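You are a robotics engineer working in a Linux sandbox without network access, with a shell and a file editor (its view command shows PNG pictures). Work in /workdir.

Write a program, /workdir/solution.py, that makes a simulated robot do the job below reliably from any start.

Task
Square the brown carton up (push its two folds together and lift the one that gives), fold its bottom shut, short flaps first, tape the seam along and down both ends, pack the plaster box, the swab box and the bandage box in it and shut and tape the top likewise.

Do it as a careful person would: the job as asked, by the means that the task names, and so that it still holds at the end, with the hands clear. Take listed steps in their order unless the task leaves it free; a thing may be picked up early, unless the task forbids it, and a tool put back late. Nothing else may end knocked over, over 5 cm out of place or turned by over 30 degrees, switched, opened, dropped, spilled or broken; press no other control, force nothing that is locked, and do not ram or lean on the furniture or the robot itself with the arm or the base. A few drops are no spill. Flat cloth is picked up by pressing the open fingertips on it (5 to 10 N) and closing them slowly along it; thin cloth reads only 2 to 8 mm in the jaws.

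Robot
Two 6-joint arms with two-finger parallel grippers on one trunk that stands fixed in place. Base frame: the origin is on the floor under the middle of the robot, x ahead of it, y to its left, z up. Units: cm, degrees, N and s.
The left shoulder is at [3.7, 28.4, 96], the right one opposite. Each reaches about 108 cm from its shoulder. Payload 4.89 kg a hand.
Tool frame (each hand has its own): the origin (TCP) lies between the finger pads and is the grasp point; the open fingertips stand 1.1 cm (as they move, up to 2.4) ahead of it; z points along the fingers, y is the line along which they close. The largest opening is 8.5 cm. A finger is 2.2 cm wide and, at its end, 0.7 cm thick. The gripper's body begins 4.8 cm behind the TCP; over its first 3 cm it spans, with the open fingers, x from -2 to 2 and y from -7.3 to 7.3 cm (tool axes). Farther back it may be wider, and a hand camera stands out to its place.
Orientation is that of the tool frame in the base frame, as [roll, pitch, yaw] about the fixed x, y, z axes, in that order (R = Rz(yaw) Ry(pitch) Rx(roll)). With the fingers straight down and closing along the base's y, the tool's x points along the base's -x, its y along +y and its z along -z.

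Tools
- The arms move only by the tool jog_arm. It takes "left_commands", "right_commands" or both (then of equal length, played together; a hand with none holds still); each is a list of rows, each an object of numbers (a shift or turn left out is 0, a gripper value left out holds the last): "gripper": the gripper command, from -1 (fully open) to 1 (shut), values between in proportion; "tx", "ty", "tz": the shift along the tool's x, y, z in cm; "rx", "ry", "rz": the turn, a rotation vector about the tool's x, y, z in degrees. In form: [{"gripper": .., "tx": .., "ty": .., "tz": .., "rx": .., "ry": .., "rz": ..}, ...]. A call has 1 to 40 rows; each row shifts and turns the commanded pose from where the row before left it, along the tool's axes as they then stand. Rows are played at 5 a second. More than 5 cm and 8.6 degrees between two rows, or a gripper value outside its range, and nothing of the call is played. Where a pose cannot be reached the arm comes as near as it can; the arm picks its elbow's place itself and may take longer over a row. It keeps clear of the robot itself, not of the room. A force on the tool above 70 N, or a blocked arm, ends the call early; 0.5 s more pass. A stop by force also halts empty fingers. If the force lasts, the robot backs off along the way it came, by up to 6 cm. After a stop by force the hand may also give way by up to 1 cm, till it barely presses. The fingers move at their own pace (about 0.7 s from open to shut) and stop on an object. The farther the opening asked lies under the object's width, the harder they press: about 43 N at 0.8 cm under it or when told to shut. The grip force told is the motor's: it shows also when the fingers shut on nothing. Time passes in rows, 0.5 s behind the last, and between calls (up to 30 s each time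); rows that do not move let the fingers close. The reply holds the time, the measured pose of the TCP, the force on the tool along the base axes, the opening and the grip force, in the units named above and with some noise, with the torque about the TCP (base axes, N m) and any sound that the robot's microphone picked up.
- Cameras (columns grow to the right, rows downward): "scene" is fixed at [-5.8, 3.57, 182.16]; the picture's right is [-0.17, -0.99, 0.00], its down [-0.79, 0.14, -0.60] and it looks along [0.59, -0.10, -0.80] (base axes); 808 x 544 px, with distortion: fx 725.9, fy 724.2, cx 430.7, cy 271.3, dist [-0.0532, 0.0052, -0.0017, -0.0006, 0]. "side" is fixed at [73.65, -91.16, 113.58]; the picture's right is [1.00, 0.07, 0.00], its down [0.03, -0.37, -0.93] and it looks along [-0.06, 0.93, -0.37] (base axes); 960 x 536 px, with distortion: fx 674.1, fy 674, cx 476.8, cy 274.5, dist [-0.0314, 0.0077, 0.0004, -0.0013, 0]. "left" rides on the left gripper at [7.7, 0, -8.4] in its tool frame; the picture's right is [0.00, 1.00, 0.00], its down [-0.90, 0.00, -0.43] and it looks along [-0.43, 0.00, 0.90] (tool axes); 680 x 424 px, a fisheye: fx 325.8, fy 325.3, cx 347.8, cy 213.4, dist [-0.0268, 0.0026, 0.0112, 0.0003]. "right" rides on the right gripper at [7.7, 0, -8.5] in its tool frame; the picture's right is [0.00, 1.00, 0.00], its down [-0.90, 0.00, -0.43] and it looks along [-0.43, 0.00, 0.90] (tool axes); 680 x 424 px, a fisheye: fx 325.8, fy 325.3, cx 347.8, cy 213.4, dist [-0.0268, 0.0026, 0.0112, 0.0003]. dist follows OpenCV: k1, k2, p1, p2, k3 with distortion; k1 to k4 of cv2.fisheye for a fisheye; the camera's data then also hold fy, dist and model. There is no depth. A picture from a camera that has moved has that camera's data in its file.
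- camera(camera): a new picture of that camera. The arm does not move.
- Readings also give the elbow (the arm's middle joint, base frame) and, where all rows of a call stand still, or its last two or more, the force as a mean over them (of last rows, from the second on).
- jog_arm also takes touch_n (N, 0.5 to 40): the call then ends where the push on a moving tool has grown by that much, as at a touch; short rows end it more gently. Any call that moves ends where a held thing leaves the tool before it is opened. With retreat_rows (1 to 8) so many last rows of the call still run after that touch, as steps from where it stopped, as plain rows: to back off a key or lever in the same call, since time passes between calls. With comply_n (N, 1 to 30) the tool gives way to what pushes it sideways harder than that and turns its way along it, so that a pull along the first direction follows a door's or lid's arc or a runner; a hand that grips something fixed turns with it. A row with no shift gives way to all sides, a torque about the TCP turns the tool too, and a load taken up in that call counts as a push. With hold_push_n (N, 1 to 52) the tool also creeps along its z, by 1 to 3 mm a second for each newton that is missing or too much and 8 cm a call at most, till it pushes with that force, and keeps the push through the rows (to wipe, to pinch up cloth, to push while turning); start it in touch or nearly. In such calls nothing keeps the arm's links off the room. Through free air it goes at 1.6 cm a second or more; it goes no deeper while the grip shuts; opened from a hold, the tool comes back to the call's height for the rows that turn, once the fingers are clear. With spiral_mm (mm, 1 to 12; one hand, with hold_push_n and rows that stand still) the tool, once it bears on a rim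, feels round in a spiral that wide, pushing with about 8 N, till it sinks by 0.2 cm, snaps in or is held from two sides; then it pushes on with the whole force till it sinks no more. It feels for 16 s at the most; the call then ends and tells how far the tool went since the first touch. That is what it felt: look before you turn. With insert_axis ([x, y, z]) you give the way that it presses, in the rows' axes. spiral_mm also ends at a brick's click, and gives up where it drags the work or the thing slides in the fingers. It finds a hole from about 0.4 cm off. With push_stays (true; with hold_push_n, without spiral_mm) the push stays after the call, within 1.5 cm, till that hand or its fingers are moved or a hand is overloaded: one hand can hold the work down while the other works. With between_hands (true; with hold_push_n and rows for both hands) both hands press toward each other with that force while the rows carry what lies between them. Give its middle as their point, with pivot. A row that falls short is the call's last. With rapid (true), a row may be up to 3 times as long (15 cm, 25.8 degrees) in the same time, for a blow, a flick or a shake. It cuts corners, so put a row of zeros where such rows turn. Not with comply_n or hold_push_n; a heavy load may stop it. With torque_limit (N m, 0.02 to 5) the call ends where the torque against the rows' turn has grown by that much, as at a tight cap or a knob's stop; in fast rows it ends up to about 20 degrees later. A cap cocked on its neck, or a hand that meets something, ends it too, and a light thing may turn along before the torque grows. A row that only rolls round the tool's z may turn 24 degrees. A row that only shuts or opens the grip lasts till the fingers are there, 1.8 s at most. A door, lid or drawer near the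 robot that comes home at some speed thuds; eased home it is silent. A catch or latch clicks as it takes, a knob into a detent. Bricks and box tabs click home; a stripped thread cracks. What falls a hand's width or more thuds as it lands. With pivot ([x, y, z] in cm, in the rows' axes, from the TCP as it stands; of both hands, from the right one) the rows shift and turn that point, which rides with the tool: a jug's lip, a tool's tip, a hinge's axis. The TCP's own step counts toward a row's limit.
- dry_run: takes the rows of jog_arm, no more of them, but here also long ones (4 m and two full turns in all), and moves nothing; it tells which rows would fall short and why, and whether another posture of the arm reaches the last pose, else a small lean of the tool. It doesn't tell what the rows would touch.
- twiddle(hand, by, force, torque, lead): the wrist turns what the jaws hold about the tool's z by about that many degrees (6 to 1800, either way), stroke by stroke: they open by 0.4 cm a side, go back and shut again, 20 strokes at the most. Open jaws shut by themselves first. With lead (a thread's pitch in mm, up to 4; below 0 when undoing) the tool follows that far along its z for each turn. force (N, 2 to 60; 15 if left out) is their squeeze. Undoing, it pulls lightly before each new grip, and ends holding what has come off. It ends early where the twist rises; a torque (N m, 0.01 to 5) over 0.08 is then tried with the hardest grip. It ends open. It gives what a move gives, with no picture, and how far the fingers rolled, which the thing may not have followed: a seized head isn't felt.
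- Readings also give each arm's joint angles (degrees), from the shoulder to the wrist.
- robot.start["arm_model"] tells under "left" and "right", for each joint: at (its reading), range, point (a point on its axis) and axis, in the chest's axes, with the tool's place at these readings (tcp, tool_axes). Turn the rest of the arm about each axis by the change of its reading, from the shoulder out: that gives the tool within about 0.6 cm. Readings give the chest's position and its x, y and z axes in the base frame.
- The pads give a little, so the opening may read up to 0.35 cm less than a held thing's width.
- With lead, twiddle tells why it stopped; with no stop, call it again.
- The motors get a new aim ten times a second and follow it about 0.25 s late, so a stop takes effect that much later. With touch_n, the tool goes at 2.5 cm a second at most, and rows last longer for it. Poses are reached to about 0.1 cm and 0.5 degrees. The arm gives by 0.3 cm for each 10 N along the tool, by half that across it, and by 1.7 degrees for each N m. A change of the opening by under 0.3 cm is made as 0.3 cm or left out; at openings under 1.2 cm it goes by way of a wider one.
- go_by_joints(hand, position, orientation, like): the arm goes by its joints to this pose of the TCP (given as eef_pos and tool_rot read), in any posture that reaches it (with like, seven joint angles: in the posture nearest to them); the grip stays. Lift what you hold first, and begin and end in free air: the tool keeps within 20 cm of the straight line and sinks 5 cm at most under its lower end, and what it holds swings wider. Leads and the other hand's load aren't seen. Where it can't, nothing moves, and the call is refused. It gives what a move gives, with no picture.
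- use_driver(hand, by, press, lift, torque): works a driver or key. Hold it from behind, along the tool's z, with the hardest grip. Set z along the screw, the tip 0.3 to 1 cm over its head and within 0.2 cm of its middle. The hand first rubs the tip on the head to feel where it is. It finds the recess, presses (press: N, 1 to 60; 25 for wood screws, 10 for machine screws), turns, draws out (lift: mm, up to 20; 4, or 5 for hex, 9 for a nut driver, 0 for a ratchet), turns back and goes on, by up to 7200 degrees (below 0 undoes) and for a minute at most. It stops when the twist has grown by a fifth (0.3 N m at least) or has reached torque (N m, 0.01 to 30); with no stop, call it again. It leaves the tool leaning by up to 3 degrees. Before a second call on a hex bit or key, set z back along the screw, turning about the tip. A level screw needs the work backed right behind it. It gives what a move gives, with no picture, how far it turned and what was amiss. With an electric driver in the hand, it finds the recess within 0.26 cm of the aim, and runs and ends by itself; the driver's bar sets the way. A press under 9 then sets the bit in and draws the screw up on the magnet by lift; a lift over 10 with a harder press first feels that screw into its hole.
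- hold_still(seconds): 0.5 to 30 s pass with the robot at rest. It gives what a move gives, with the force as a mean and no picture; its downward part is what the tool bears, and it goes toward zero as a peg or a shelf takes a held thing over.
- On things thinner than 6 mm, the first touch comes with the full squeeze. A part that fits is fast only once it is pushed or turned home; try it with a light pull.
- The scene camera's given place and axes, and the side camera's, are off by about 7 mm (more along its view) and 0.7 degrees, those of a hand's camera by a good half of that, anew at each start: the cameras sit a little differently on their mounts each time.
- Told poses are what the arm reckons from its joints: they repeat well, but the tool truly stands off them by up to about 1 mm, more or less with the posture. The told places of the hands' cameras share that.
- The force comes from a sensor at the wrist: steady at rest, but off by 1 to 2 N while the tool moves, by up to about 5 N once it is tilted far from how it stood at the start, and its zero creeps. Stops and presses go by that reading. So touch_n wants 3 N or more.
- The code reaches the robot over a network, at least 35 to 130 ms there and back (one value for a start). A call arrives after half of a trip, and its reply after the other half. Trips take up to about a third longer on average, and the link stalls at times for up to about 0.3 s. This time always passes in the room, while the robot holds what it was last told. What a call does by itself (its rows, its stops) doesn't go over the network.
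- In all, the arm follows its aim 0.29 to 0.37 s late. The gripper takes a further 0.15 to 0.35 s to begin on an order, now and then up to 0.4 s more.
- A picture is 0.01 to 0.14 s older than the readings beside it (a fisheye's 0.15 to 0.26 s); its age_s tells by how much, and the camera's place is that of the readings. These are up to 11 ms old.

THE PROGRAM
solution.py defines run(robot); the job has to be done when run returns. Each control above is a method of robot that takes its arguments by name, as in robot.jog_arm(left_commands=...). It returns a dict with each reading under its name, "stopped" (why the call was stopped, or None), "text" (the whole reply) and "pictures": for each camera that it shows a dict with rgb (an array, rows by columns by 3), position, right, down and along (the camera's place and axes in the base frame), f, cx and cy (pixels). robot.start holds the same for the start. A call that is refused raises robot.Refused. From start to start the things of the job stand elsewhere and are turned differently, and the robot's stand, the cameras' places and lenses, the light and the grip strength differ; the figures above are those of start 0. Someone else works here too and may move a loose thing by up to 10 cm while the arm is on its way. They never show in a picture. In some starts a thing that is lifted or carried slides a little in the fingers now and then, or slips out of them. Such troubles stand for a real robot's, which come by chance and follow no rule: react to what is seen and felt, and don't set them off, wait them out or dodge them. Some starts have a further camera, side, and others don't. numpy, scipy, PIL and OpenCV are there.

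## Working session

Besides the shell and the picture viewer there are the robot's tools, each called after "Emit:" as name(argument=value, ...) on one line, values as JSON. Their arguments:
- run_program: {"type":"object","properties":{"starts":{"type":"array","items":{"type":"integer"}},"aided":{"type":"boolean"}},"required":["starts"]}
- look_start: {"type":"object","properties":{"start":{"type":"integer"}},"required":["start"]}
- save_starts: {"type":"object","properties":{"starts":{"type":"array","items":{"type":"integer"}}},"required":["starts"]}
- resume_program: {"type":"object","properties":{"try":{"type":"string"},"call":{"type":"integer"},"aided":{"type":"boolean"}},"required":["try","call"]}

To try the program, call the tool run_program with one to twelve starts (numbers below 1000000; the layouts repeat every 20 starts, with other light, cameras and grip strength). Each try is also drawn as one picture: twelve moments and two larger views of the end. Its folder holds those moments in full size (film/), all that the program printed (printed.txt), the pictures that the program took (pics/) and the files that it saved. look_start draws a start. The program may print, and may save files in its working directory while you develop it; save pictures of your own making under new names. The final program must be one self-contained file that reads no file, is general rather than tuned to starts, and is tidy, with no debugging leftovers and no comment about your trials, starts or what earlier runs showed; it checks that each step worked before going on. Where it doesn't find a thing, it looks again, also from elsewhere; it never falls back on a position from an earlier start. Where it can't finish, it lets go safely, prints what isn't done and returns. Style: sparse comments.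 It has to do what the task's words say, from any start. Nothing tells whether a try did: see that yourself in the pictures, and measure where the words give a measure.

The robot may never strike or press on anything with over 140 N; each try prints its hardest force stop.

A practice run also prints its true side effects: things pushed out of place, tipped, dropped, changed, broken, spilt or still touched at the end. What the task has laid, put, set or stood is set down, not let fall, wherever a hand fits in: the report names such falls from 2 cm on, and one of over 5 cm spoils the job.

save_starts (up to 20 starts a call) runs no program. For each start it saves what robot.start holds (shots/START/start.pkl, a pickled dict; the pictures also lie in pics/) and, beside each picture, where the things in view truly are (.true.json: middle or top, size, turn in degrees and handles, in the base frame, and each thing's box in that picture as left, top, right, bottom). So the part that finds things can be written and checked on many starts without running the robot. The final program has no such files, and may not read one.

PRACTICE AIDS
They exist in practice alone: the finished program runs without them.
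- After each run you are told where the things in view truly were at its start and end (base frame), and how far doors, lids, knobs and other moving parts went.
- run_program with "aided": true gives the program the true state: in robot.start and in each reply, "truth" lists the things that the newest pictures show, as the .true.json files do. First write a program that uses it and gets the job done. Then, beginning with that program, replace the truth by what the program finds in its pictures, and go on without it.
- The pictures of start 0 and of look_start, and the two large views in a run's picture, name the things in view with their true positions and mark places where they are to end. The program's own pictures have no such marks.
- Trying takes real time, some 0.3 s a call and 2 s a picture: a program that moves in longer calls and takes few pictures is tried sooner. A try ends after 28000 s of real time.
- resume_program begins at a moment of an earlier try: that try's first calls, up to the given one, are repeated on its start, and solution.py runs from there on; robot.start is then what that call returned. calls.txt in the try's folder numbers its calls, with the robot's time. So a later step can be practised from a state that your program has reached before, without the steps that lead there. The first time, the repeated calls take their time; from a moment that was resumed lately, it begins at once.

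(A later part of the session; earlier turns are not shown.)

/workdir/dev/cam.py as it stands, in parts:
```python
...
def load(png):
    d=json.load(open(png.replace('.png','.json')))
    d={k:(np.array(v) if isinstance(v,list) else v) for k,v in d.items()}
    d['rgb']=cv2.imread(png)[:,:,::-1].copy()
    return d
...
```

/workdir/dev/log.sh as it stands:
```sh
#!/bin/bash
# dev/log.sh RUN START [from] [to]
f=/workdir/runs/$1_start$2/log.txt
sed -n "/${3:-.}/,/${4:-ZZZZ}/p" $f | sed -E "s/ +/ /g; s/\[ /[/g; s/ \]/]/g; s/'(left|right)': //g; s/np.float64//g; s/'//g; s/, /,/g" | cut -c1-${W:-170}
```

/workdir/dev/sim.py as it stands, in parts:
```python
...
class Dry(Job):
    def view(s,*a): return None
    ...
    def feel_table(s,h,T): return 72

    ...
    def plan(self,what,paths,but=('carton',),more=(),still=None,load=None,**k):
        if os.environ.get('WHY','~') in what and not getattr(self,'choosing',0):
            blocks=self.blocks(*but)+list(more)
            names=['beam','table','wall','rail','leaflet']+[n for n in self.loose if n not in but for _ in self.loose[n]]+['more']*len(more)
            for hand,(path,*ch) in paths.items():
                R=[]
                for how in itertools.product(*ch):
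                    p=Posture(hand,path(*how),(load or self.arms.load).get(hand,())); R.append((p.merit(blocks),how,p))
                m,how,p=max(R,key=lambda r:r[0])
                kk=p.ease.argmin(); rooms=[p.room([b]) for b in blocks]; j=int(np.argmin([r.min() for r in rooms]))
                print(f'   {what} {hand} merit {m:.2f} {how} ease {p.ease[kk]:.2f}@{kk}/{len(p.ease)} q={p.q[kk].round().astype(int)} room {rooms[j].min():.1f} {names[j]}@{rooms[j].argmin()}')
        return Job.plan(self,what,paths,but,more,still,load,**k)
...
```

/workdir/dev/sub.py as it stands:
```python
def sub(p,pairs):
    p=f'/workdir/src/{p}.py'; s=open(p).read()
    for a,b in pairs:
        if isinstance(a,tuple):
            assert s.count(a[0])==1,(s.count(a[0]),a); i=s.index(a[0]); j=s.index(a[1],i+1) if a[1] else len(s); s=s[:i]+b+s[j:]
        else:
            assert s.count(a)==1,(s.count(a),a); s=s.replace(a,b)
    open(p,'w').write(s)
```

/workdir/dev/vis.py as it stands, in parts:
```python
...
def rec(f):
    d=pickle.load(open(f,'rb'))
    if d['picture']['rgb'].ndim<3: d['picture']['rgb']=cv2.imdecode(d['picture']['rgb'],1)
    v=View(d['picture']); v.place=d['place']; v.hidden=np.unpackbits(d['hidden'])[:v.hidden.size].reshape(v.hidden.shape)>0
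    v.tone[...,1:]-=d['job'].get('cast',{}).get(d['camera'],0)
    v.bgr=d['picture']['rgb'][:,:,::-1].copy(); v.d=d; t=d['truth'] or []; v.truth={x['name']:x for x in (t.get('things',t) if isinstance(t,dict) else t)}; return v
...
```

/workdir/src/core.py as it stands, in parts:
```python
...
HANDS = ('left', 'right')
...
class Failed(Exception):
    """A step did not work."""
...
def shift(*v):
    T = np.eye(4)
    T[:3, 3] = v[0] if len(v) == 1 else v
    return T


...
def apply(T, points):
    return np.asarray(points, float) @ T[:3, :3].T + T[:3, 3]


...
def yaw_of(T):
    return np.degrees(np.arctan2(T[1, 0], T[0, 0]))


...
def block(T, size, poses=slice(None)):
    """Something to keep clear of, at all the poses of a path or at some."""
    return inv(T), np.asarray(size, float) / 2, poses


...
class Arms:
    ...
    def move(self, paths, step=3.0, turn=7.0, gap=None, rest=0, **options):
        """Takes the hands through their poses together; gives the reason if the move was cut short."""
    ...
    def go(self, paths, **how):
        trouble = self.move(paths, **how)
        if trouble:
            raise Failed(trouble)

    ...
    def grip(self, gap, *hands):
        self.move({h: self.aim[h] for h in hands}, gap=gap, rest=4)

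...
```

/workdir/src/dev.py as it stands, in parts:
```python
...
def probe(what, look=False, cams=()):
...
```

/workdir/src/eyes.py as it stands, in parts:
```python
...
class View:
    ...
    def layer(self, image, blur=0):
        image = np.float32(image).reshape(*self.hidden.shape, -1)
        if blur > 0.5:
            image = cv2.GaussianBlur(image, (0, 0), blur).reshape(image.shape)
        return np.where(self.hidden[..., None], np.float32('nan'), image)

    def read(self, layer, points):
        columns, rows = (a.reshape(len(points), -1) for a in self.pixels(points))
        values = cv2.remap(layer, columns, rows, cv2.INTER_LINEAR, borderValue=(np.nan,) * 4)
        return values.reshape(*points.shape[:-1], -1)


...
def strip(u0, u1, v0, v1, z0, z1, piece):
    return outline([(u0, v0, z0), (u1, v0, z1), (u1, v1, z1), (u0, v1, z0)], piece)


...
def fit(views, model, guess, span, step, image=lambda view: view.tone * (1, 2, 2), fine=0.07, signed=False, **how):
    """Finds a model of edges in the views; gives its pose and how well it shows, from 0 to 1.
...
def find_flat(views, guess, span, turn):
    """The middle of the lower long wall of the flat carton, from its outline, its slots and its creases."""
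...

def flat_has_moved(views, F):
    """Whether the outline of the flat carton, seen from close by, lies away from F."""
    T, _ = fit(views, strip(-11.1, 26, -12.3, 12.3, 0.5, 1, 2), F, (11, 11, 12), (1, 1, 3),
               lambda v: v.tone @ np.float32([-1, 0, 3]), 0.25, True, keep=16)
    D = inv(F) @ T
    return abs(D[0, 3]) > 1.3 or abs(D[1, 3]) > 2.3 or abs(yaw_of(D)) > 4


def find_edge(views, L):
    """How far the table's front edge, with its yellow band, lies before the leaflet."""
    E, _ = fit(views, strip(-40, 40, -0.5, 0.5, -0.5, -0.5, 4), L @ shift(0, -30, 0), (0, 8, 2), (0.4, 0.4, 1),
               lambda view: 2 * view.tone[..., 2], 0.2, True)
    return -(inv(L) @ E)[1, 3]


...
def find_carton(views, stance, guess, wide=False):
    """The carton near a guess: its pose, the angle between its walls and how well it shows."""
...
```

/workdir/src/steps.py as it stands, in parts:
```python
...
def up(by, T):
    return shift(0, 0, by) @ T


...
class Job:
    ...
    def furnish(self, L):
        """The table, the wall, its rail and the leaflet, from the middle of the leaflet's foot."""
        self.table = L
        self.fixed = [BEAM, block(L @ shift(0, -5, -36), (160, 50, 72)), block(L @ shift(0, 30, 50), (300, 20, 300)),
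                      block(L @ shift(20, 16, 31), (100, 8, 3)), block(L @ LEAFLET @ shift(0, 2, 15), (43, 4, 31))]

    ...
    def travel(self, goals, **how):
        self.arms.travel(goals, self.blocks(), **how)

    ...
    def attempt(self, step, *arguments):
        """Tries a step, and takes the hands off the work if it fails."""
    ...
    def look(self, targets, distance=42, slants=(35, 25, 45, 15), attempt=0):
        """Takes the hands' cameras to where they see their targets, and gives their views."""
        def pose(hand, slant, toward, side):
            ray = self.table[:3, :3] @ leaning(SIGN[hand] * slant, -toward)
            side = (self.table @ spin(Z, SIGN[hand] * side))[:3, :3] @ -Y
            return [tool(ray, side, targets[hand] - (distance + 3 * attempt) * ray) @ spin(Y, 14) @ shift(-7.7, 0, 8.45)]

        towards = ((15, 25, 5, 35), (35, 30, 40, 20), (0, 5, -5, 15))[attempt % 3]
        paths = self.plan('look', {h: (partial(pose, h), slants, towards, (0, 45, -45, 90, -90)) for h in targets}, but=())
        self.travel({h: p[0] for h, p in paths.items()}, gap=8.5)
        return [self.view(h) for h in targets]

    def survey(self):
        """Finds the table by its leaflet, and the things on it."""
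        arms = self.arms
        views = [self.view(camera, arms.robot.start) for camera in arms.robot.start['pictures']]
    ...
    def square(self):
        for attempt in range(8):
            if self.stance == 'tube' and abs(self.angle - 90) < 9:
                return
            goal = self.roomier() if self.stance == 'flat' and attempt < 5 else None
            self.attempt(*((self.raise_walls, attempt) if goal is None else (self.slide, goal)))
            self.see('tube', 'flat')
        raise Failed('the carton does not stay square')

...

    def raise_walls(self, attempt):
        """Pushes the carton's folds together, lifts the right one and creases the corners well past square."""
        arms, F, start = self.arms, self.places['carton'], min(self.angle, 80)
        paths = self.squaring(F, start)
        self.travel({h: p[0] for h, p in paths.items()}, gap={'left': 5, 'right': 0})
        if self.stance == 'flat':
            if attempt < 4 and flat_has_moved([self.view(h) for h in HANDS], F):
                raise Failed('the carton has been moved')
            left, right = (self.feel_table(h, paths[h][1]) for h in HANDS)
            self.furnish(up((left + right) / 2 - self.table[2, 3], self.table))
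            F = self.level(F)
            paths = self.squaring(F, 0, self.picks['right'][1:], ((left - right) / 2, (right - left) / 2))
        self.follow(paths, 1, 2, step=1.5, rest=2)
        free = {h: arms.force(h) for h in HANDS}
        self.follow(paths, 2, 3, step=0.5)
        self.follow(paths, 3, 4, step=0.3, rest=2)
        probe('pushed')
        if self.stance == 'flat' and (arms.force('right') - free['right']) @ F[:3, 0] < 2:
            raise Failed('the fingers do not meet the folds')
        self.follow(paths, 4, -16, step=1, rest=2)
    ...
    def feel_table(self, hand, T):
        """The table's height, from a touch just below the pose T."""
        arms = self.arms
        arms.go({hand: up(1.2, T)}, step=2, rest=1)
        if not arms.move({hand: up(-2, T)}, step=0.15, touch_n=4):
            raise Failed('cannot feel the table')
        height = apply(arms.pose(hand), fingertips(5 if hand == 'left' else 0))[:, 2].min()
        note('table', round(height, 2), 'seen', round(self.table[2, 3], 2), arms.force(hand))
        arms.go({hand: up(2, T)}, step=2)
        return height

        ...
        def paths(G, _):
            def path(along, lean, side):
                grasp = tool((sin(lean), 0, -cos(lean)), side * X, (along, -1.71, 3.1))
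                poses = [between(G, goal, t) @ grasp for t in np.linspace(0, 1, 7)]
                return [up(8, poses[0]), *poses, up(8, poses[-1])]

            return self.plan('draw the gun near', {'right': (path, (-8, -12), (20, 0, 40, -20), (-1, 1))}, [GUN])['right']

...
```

View /workdir/v/a.png

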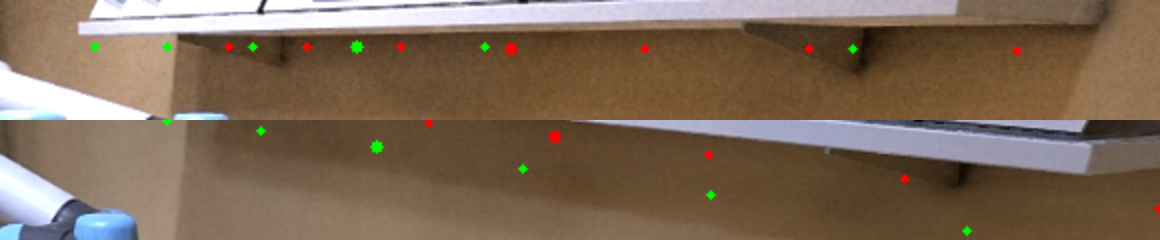

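```bash
cd /workdir; cat > /tmp/e.py <<'EOF'
exec(open('/workdir/dev/sub.py').read())
sub('steps',[("block(L @ shift(20, 16, 31), (100, 8, 3)), block(","block(L @ shift(0, 10, 90), (150, 25, 43)), block(L @ shift(20, 16, 31), (100, 8, 3)),\n                      block("),
("The table, the wall, its rail and the leaflet","The table, the wall, its shelf and rail, and the leaflet")])
s=open('/workdir/dev/sim.py').read().replace("'wall','rail'","'wall','shelf','rail'"); open('/workdir/dev/sim.py','w').write(s)
EOF
python3 /tmp/e.py; cat > /tmp/t.py <<'EOF'
exec(open('/workdir/dev/vis.py').read())
for d in sorted(glob.glob('/workdir/runs/04[34]_start*')):
    n=0
    for k in range(8,30):
        try: a=pickle.load(open(f'{d}/view_{k:03d}.pkl','rb'))
        except FileNotFoundError: break
        if a['camera']=='left' and a['job']['stance']=='flat' and a['poses']['left'][2,3]<82 and n<1:
            vs=[rec(f'{d}/view_{j:03d}.pkl') for j in (k,k+1)]; F=a['job']['places']['carton']; n+=1
            im=lambda v: v.tone @ np.float32([-1, 0, 3]); M=strip(-11.1, 26, -12.3, 12.3, 0.5, 1, 2)
            T,s=fit(vs,M,F,(11,11,12),(1,1,3),im,0.25,True,keep=16); T0,s0=fit(vs,M,F,(.5,1,1.5),(.5,.5,1.5),im,0.25,True)
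            T2,s2=find_flat(vs,F,11,12)
            f=lambda T:f'({(inv(F)@T)[0,3]:.1f} {(inv(F)@T)[1,3]:.1f} {yaw_of(inv(F)@T):.0f})'
            print(d[-11:],f(T),round(s,2),'here',f(T0),round(s0,2),'flat',f(T2),round(s2,2))
EOF
python3 /tmp/t.py
```

```text
043_start21 (-0.8 0.0 -0) 0.43 here (-0.8 0.0 -0) 0.43 flat (-1.2 -0.3 1) 0.08
043_start23 (-0.8 0.2 -1) 0.48 here (-0.8 0.2 -1) 0.48 flat (-0.6 -0.1 0) 0.04
043_start24 (-0.5 0.0 1) 0.42 here (-0.5 0.0 1) 0.42 flat (-0.8 -0.4 1) 0.09
043_start25 (0.2 0.0 -0) 0.53 here (0.2 0.0 -0) 0.53 flat (-0.3 0.2 -1) 0.11
043_start27 (-0.2 2.0 1) 0.53 here (-0.5 -0.3 -1) 0.5 flat (-0.4 -0.5 -0) 0.11
043_start28 (0.0 1.0 -0) 0.43 here (0.0 1.0 -0) 0.43 flat (-0.3 6.4 -4) 0.31
043_start29 (-0.3 0.0 0) 0.5 here (-0.3 0.0 0) 0.5 flat (-0.8 0.7 -2) 0.21
043_start35 (-0.5 -0.0 1) 0.42 here (-0.5 -0.0 1) 0.42 flat (-0.6 0.8 -1) 0.02
044_start43 (1.0 0.2 0) 0.51 here (-0.2 0.2 0) 0.42 flat (1.5 0.3 -0) 0.0
044_start45 (0.5 -0.0 0) 0.41 here (0.5 -0.0 0) 0.41 flat (0.8 -0.1 0) 0.0
044_start47 (-0.5 0.2 -1) 0.46 here (-0.5 0.2 -1) 0.46 flat (-0.5 -0.2 0) 0.1
044_start48 (1.5 6.0 -5) 0.49 here (-0.5 0.2 0) 0.42 flat (1.9 5.9 -6) 0.22
044_start49 (3.8 4.2 -10) 0.46 here (-0.5 -1.0 -0) 0.33 flat (3.8 4.2 -10) 0.12
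044_start54 (-1.0 6.3 -8) 0.44 here (1.0 1.0 0) 0.42 flat (1.8 5.9 -7) 0.21
044_start57 (1.0 0.8 -1) 0.47 here (-0.5 0.8 -1) 0.38 flat (-0.7 6.8 -16) 0.08
044_start59 (1.5 -0.2 -0) 0.42 here (-0.5 0.5 -2) 0.37 flat (1.4 -0.3 0) 0.06
```

```bash
cd /workdir; for s in 43 47 48 49 45 54 59 57; do echo -n "$s: "; grep "^table" runs/044_start$s/log.txt | cut -d' ' -f2,4 | tr '\n' ' '; grep -E "^\[(pushed|raised)" runs/044_start$s/log.txt | sed -E 's/.*\| r .* F (\[[^]]*\]).*/\1/; s/ +/ /g' | tr '\n' ' '; echo; done; grep -h "moved" runs/04[1-4]_start*/log.txt | grep -v TROUBLE | grep "tilt 0 " | awk '{k=$2 $3; n[k]++} END{for(i in n) print i, n[i]}' | tr '\n' ';'; for f in runs/04[1-4]_start*/log.txt; do awk -v f=$f '/^\[gripped/{g=1} /^\[gun\]/{h=1} /^\[(pushed|slid)/{c=1} /moved (plaster|swab|bandage)/{if(!g) print f, $0} /moved red/{if(!h) print f,$0} /moved brown/{if(!c) print f,$0}' $f; done | sed -E 's/ +/ /g; s/runs.//; s/.log.txt//' | cut -c1-90
```

```text
43: 71.98 72.25 71.98 72.25 [10.5 -0. 0.7] [ 1.6 -1.5 9.2] 
47: 71.95 72.38 71.89 72.38 [ 9.1 0.1 -0.1] [ 2.1 -1.3 3.7] [ 1.5 -1.4 6.7] 
48: 71.96 72.12 71.8 72.12 [10.4 0.1 -0.5] [ 1.9 -0.2 4.9] 
49: 71.98 73.12 71.8 73.12 [ 9.4 0.2 -0.9] [ 1.9 -1. 4.1] 
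45: 71.97 72.62 71.87 72.62 [10.4 -0.5 0. ] [ 1.7 -0.7 6.1] 
54: 71.93 72.12 71.88 72.12 [10.4 1.6 0.4] [2.3 1.4 5.4] 
59: 71.95 72.38 71.94 72.38 [11. 0.4 0.1] [2.5 0.5 5.7] 
57: 71.98 72.5 71.9 72.5 [10. -0.3 0.2] [ 1.9 -0.3 5.8] 
redtape 39;plasterbox 50;swabbox 39;bandagebox 44;browncarton 11;042_start0 moved plaster box [ 7.1 -3.6 0. ] tilt 0 t None
042_start9 moved red tape gun [-2.4 -0.2 0. ] tilt 0 t None
043_start29 moved red tape gun [-2.4 -0.2 0. ] tilt 0 t None
044_start49 moved red tape gun [-2.3 -0.4 0. ] tilt 0 t None
```

```bash
cd /workdir; cat > /tmp/e.py <<'EOF'
exec(open('/workdir/dev/sub.py').read())
sub('eyes',[(("def flat_has_moved","def find_edge"),"")])
sub('steps',[("""            if attempt < 4 and flat_has_moved([self.view(h) for h in HANDS], F):
                raise Failed('the carton has been moved')
            left, right = (self.feel_table(h, paths[h][1]) for h in HANDS)
""","""            left, right = (self.feel_table(h, paths[h][1]) for h in HANDS)
            if abs(left - right) > 0.45:
                raise Failed('a finger has come down on the carton')
"""),
("def raise_walls(self, attempt):","def raise_walls(self):"),
("self.attempt(*((self.raise_walls, attempt) if goal is None else (self.slide, goal)))","self.attempt(self.raise_walls if goal is None else partial(self.slide, goal))"),
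("arms.go({hand: up(1.2, T)}, step=2, rest=1)","arms.go({hand: up(2, T)}, step=2, rest=1)"),
("if not arms.move({hand: up(-2, T)}, step=0.15, touch_n=4):","if not arms.move({hand: up(-2.5, T)}, step=0.15, touch_n=4):"),
("        self.travel({h: p[0] for h, p in paths.items()}, gap=8.5)\n        return [self.view(h) for h in targets]",
"""        try:
            self.travel({h: p[0] for h, p in paths.items()}, gap=8.5)
        except Failed as trouble:
            probe('TROUBLE looking ' + str(trouble))
            self.arms.grip(8.5, *targets)
        return [self.view(h) for h in targets]"""),
("(0, 45, -45, 90, -90)) for h in targets}, but=())","(0, 45, -45, 90, -90)) for h in targets}, but=(), least=-1)"),
])
EOF
python3 /tmp/e.py; cat > /tmp/t.py <<'EOF'
exec(open('/workdir/dev/vis.py').read())
for s in (47,48,45,54,59,57):
    d=f'/workdir/runs/044_start{s}'; fs=sorted(glob.glob(d+'/view_*.pkl')); vs=[rec(f) for f in fs[-2:]]
    T,_,sc=find_carton(vs,'shut',vs[0].d['job']['places']['carton']); C=T@shift(0,0,9.95); out=''
    for v,u in zip(vs,(-11.35,11.35)):
        lay=v.layer(v.tone,0)
        P=apply(C,[[[(u,w,z) for w in side] for side in ((-1.4,-.5,.5,1.4),(-4.4,-3.5,3.5,4.4))] for z in np.arange(-.25,-9.6,-.5)])
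        r=v.read(lay,P).mean(2); x=(r[:,0]-r[:,1])@(1,2,0); out+=' '+''.join('#' if a>.15 else '+' if a>.08 else '.' for a in x)
    print(s,out)
EOF
python3 /tmp/t.py; grep -c "moved.*tilt [1-9]" runs/04[1-4]*/log.txt | grep -v ":0" | wc -l; W=140 dev/log.sh 044 47 "DROPPED" "gun\]" | head -5
```

```text
47  ################### ##################+
48  ################### ###################
45  ################### #################..
54  ################### ###################
59  ##################. ###################
57  ##################+ ##################+
23
[DROPPED] t=195.5 stopped in row 5 (right hand): the held thing left the tool; the commanded pose is now the measured one | l [-5.31 0.12 18
 moved red tape gun [-0.2 2.9 0.] tilt 0 t None
 STATE backB=90 backT=3 frontB=90 leftB=90 rightB=90 rightW=89 walls [-0.06 0.03 12.48] -0.5
 gun in hand [2.28 -3.82 -10.39] 0
SEE #22 carton at [-6.8 -20.5] -2 err [0.25 -0.28] -2.3 [(capped,0.55)] capped 90 backB=90 backT=3 frontB=90 leftB=90 rightB=90 rightW=89
```

```bash
cd /workdir && cat mk.sh && wc -l src/*.py
```

```text
#!/bin/bash
cd /workdir; cat $(for n in "$@"; do echo src/$n.py; done) > solution.py
  361 src/core.py
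   80 src/dev.py
  370 src/eyes.py
    2 src/lay.py
  849 src/steps.py
   11 src/t1.py
   23 src/t2.py
   46 src/t3.py
   12 src/t4.py
   11 src/t5.py
   22 src/t6.py
   21 src/t7.py
 1808 total
```

```bash
cd /workdir && cat src/core.py
```

```text
"""Squares a flat carton up, shuts and tapes its bottom, packs three boxes and shuts and tapes its top."""
import itertools
import re
from functools import partial

import cv2
import numpy as np
from numpy.linalg import inv, norm
from scipy.spatial.transform import Rotation

X, Y, Z = np.eye(3)
HANDS = ('left', 'right')
SIGN = {'left': -1, 'right': 1}


class Failed(Exception):
    """A step did not work."""


class NoWay(Failed):
    """The arms cannot get at something."""


# ---------------------------------------------------------------- geometry

def sin(a):
    return np.sin(np.radians(a))


def cos(a):
    return np.cos(np.radians(a))


def unit(v):
    return np.asarray(v, float) / norm(v)


def wrap(a, period=360):
    return (a + period / 2) % period - period / 2


def shift(*v):
    T = np.eye(4)
    T[:3, 3] = v[0] if len(v) == 1 else v
    return T


def spin(axis, angle=1.0):
    T = np.eye(4)
    T[:3, :3] = Rotation.from_rotvec(np.asarray(axis, float) * angle, degrees=True).as_matrix()
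    return T


def turn_of(T):
    return Rotation.from_matrix(T[:3, :3]).as_rotvec(degrees=True)


def apply(T, points):
    return np.asarray(points, float) @ T[:3, :3].T + T[:3, 3]


def flat(x, y, z, yaw):
    return shift(x, y, z) @ spin(Z, yaw)


def yaw_of(T):
    return np.degrees(np.arctan2(T[1, 0], T[0, 0]))


def tool(along, camera_side, at, point=(0, 0, 0)):
    """The hand's pose with its fingers `along` and its own `point` lying `at`."""
    z = unit(along)
    y = unit(np.cross(z, camera_side))
    T = np.eye(4)
    T[:3, :3] = np.column_stack([np.cross(y, z), y, z])
    T[:3, 3] = np.asarray(at, float) - T[:3, :3] @ point
    return T


def between(A, B, t):
    T = A @ spin(turn_of(inv(A) @ B), t)
    T[:3, 3] = A[:3, 3] + t * (B[:3, 3] - A[:3, 3])
    return T


def leaning(x, y=0):
    """The way of fingers that point down from a hand leaning by these angles toward x and y."""
    return -unit([np.tan(np.radians(x)), np.tan(np.radians(y)), 1])


def press(along, camera_side, points, at, normal):
    """The hand's pose with the foremost of its `points` lying `at` a face with this normal."""
    R = tool(along, camera_side, (0, 0, 0))
    points = apply(R, points)
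    depth = points @ normal
    weights = np.exp((depth.min() - depth) / 0.3)
    point = weights @ points / weights.sum()
    return shift(at - point + normal * (point @ normal - depth.min())) @ R


def fingertips(gap, sides=(-1, 1)):
    return [(x, s * (gap / 2 + y), tip(gap)) for x in (-1.1, 1.1) for y in (0, 0.7) for s in sides]


def knuckles(gap):
    return [(0, s * y, z, r) for s in (-1, 1)
            for y, z, r in ((1.3 + gap / 2, tip(gap) - 5, 2), (4.6 + gap / 10, -5.8 - 0.28 * gap, 1.7))]


def tip(gap):
    """How far the fingertips stand ahead of the TCP at this opening."""
    return np.sqrt(5.72 ** 2 - (gap / 2 - 0.55) ** 2) - 3.26


def block(T, size, poses=slice(None)):
    """Something to keep clear of, at all the poses of a path or at some."""
    return inv(T), np.asarray(size, float) / 2, poses


def clearance(centres, radii, blocks):
    """For each pose, the least distance of its balls from the blocks."""
    least = np.full(len(centres), 50.0)
    for T, half, poses in blocks:
        d = np.abs(apply(T, centres[poses])) - half
        d = norm(np.maximum(d, 0), axis=-1) + np.minimum(d.max(-1), 0)
        least[poses] = np.minimum(least[poses], (d - radii).min(1))
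    return least


# ---------------------------------------------------------------- arms

UPPER, FORE, SIDE, WRIST, HAND = 42.5, 39.2, 13.4, 10.0, 24.2
SHOULDER = {h: np.array([6.0, -42.0 * s, 96.0]) for h, s in SIGN.items()}
BEAM = block(shift(0, 0, 40), (32, 112, 80))
PALM = np.array([(0, 0, -14, 4), (8, 0, -10.2, 2.8), (-3.8, 0, -10.5, 2.3), (0, 0, -8, 3),
                 (0, 5.4, -8, 2), (0, -5.4, -8, 2)])
FINGERS = np.array([(0, y, z, r) for y in (-3.5, 0, 3.5) for z, r in ((0.5, 1.8), (-3.5, 2.4))])


class Posture:
    """An arm at each of some poses: joint angles, balls that enclose it, and its ease (1 good, 0 at a limit)."""

    def __init__(self, hand, poses, extra=()):
        poses = np.asarray(poses)
        s, x, z = SIGN[hand], poses[:, :3, 0], poses[:, :3, 2]
        wrist = poses[:, :3, 3] - HAND * z - SHOULDER[hand]
        radius = np.maximum(norm(wrist[:, :2], axis=1), SIDE + 0.1)
        pan = np.arctan2(wrist[:, 1], wrist[:, 0]) - s * np.arcsin(SIDE / radius)
        out = np.stack([np.cos(pan), np.sin(pan), 0 * pan], 1)
        across = np.cross(Z, out)
        bend = np.arccos(np.clip(s * (z * across).sum(1), -1, 1))
        pitch = np.arctan2(-(z * out).sum(1), -z[:, 2])
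        link = np.cos(pitch)[:, None] * out - np.sin(pitch)[:, None] * Z
        end = wrist - WRIST * link - s * SIDE * across
        length = norm(end, axis=1)
        elbow = np.arccos(np.clip((length ** 2 - UPPER ** 2 - FORE ** 2) / (2 * UPPER * FORE), -1, 1))
        lift = (np.arctan2((end * out).sum(1), end[:, 2])
                - np.arctan2(FORE * np.sin(elbow), UPPER + FORE * np.cos(elbow)))
        roll = s * np.arctan2((np.cross(-link, x) * z).sum(1), -(link * x).sum(1))
        q = np.degrees(np.stack([pan, lift, elbow, lift + elbow - pitch, bend, np.unwrap(roll)], 1))
        self.q = q
        self.ease = np.min([(UPPER + FORE - 0.3 - length) / 3, (radius - 22) / 8, (163 - q[:, 2]) / 10,
                            (268 - q[:, 3]) / 15, (q[:, 3] + 10) / 20, (80 - np.abs(q[:, 4] - 90)) / 15,
                            (174 - np.abs(q[:, 5])) / 10], 0)
        joint = UPPER * (np.sin(lift)[:, None] * out + np.cos(lift)[:, None] * Z)
        balls = [(s * 13.8 * across + joint * t, 6) for t in np.linspace(0.2, 1, 6)]
        balls += [(joint + (end - joint) * t, 5.8 - 1.3 * t) for t in np.linspace(0, 1, 8)]
        balls += [(end + s * SIDE * across * t, 4.6) for t in (0.5, 1)]
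        balls += [(wrist + link * t, 4.6) for t in (-12.5, -5)] + [(wrist + z * t, 4.6) for t in (-2.5, 0, 5)]
        own = np.vstack([PALM, *extra])
        self.centres = np.concatenate([np.stack([c for c, _ in balls], 1) + SHOULDER[hand],
                                       np.einsum('nij,kj->nki', poses[:, :3, :3], own[:, :3]) + poses[:, None, :3, 3]], 1)
        self.radii = np.concatenate([[r for _, r in balls], own[:, 3]])

    def room(self, blocks):
        return clearance(self.centres, self.radii, blocks)

    def apart(self, other):
        """The gap to the other arm, less the berth that the robot gives its upper arms."""
        mine, theirs = (p.radii + 3 * (np.arange(len(p.radii)) < 6) for p in (self, other))
        return (norm(self.centres[:, :, None] - other.centres[:, None], axis=-1) - mine[:, None] - theirs).min((1, 2))

    def merit(self, blocks):
        return min(1.0, self.ease.min(), self.room(blocks).min() / 3)


def choose(options, blocks, extra=None, keep=12):
    """Of each hand's options (cost, poses, note) those that go best together; gives the merit and the notes."""
    ranked = []
    for hand, some in options.items():
        rated = []
        for cost, poses, note in some:
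            posture = Posture(hand, poses, (extra or {}).get(hand, ()))
            rated.append((1 if note is None else posture.merit(blocks), cost, posture, note))
        ranked.append(sorted(rated, key=lambda r: r[1] - r[0])[:keep])
    best = None
    for picks in itertools.product(*ranked):
        merit, cost = min(p[0] for p in picks), sum(p[1] for p in picks)
        if best and merit - cost <= best[0]:
            continue
        if len(picks) == 2:
            merit = min(merit, (picks[0][2].apart(picks[1][2]).min() - 1) / 4)
        if not best or merit - cost > best[0]:
            best = merit - cost, merit, {h: p[3] for h, p in zip(options, picks)}
    return best[1:]


def swing(hand, A, B, n, before=(), after=()):
    """Poses from A to B, between those before and after, that roll the wrist the way its joint allows."""
    axis = np.cross(A[:3, 2], B[:3, 2])
    tilt = axis / max(norm(axis), 1e-9) * np.degrees(np.arctan2(norm(axis), A[:3, 2] @ B[:3, 2]))
    roll = turn_of(inv(spin(tilt) @ A) @ B)[2]
    times = np.linspace(0, 1, n + 1)

    def path(by):
        poses = np.array([spin(tilt, t) @ A @ spin(Z, by * t) for t in times])
        poses[:, :3, 3] = A[:3, 3] + times[:, None] * (B[:3, 3] - A[:3, 3])
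        return [*before, *poses, *after]

    poses = path(roll)
    last = Posture(hand, poses).q[-1, 5]
    if abs(last) > 180:
        poses = path(roll - 360 * np.sign(last) * SIGN[hand])
    return poses[1:]


class Arms:
    def __init__(self, robot):
        self.robot = robot
        self.last = dict(robot.start)
        self.aim = {h: self.pose(h) for h in HANDS}
        self.load = {h: () for h in HANDS}
        self.holding = set()
        self.heard = []

    def pose(self, hand):
        T = shift(self.last[hand + '_eef_pos'])
        T[:3, :3] = Rotation.from_euler('xyz', self.last[hand + '_tool_rot'], degrees=True).as_matrix()
        return T

    def force(self, hand):
        return np.array(self.last[hand + '_ft_force'], float)

    def gap(self, hand):
        return self.last[hand + '_finger_gap']

    def settle(self, *hands):
        for h in hands or HANDS:
            self.aim[h] = self.pose(h)

    def move(self, paths, step=3.0, turn=7.0, gap=None, rest=0, **options):
        """Takes the hands through their poses together; gives the reason if the move was cut short."""
        paths = {h: [self.aim[h], *np.reshape(p, (-1, 4, 4))] for h, p in paths.items()}
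        rows = {h: [] for h in paths}
        for k in range(1, max(map(len, paths.values()))):
            legs = {h: (p[min(k - 1, len(p) - 1)], p[min(k, len(p) - 1)]) for h, p in paths.items()}
            n = max(max(norm(B[:3, 3] - A[:3, 3]) / step, norm(turn_of(inv(A) @ B)) / turn) for A, B in legs.values())
            n = max(1, int(np.ceil(n - 1e-6)))
            for h, (A, B) in legs.items():
                rows[h] += [between(A, B, i / n) for i in range(1, n + 1)]
        for h in rows:
            rows[h] += [rows[h][-1]] * rest
        for first in range(0, max(map(len, rows.values())), 40):
            commands = {}
            for h in rows:
                commands[h + '_commands'] = []
                for T in rows[h][first:first + 40]:
                    D, self.aim[h] = inv(self.aim[h]) @ T, T
                    row = dict(zip(('tx', 'ty', 'tz', 'rx', 'ry', 'rz'), map(float, [*D[:3, 3], *turn_of(D)])))
                    if gap is not None:
                        row['gripper'] = float(np.clip(1 - (gap[h] if isinstance(gap, dict) else gap) / 4.25, -1, 1))
                    commands[h + '_commands'].append(row)
            reply = self.robot.jog_arm(**commands, **options)
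            self.last.update(reply)
            self.heard += re.findall(r'\w+', ''.join(re.findall(r'heard: (.*)', reply['text'])))
            trouble = reply['stopped'] or ('out of reach' if 'out of reach' in reply['text'] else None)
            if trouble:
                self.settle(*rows)
                if 'left the tool' in trouble and not any(h + ' hand' in trouble for h in self.holding):
                    row = first + int(re.search(r'row (\d+)', trouble).group(1)) - 1
                    return self.move({h: r[row:] or r[-1:] for h, r in rows.items()}, step, turn, gap, **options)
                return trouble
        return None

    def go(self, paths, **how):
        trouble = self.move(paths, **how)
        if trouble:
            raise Failed(trouble)

    def bear(self, hand, force):
        """Presses straight down, and keeps doing so while the other hand works."""
        down = -self.aim[hand][2, :3]
        self.go({hand: self.aim[hand]}, rest=5, hold_push_n=force, insert_axis=down.tolist(), push_stays=True)
        self.settle(hand)

    def grip(self, gap, *hands):
        self.move({h: self.aim[h] for h in hands}, gap=gap, rest=4)

    def take(self, gap, *hands):
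        self.grip(gap, *hands)
        self.holding |= set(hands)

    def release(self, gap, *hands):
        self.holding -= set(hands)
        self.load.update({h: () for h in hands})
        self.grip(gap, *hands)

    def back_off(self, by, *hands, **how):
        self.settle(*hands)
        self.go({h: self.aim[h] @ shift(0, 0, -by) for h in hands}, **how)

    def route(self, start, goals, blocks):
        """The hands' paths through free air, by way of places high enough to clear the blocks and each other."""
        ends = {h: (start[h], goals.get(h, start[h])) for h in HANDS}
        best = None
        for rise, draw in ((0, 0), (6, 0), (12, 0), (12, 8), (20, 8), (20, 16), (30, 12), (30, 24),
                           (6, -6), (12, -10), (20, -8), (20, -16), (30, -14)):
            paths = {}
            for h, (A, B) in ends.items():
                if h not in goals:
                    paths[h] = [A] * 18
                    continue
                top = max(A[2, 3], B[2, 3], min(A[2, 3], B[2, 3]) + rise) if rise else 0
                over = []
                for T in (A, B):
                    home = unit((SHOULDER[h] - T[:3, 3]) * (1, 1, 0)) * draw
                    over.append(shift(home + Z * max(0, top - T[2, 3])) @ T)
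                paths[h] = swing(h, *over, 12, [between(A, over[0], t) for t in (0, 0.3, 0.6)],
                                 [between(over[1], B, t) for t in (0.4, 0.7, 1)])
            postures = {h: Posture(h, [ends[h][0], *paths[h]], (FINGERS, *self.load[h])) for h in HANDS}
            measures = [(postures['left'].apart(postures['right']) - 1) / 4]
            for h in goals:
                measures += [postures[h].ease, postures[h].room(blocks) / 3]
            worst = min(m.min() - min(1, m[0], m[-1]) for m in measures) - (rise + abs(draw)) / 300
            if not best or worst > best[0]:
                best = worst, {h: paths[h] for h in goals}
            if best[0] > -0.1:
                break
        return best

    def travel(self, goals, blocks, gap=None, tries=3):
        self.settle(*goals)
        worst, paths = self.route(self.aim, goals, blocks)
        stages = [paths]
        if len(goals) == 2 and worst < -0.3:
            for order in (HANDS, HANDS[::-1]):
                a = self.route(self.aim, {order[0]: goals[order[0]]}, blocks)
                b = self.route({**self.aim, order[0]: goals[order[0]]}, {order[1]: goals[order[1]]}, blocks)
                if min(a[0], b[0]) > worst:
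                    worst, stages = min(a[0], b[0]), [a[1], b[1]]
        note('route', round(worst, 2)) if worst < -0.25 else None
        for paths in stages:
            moved = [k for k in range(18) if any(
                not np.allclose(p[k], p[k - 1] if k else self.aim[h], atol=1e-3) for h, p in paths.items())]
            trouble = self.move({h: [p[k] for k in moved or [0]] for h, p in paths.items()},
                                step=4 if worst > -0.9 else 1, turn=8.3 if worst > -0.9 else 3, gap=gap, rest=1)
            if trouble == 'out of reach' and tries:
                note('short', self.last['text'][:200])
                return self.travel(goals, blocks, gap, tries - 1)
            if trouble:
                raise Failed(trouble)
```

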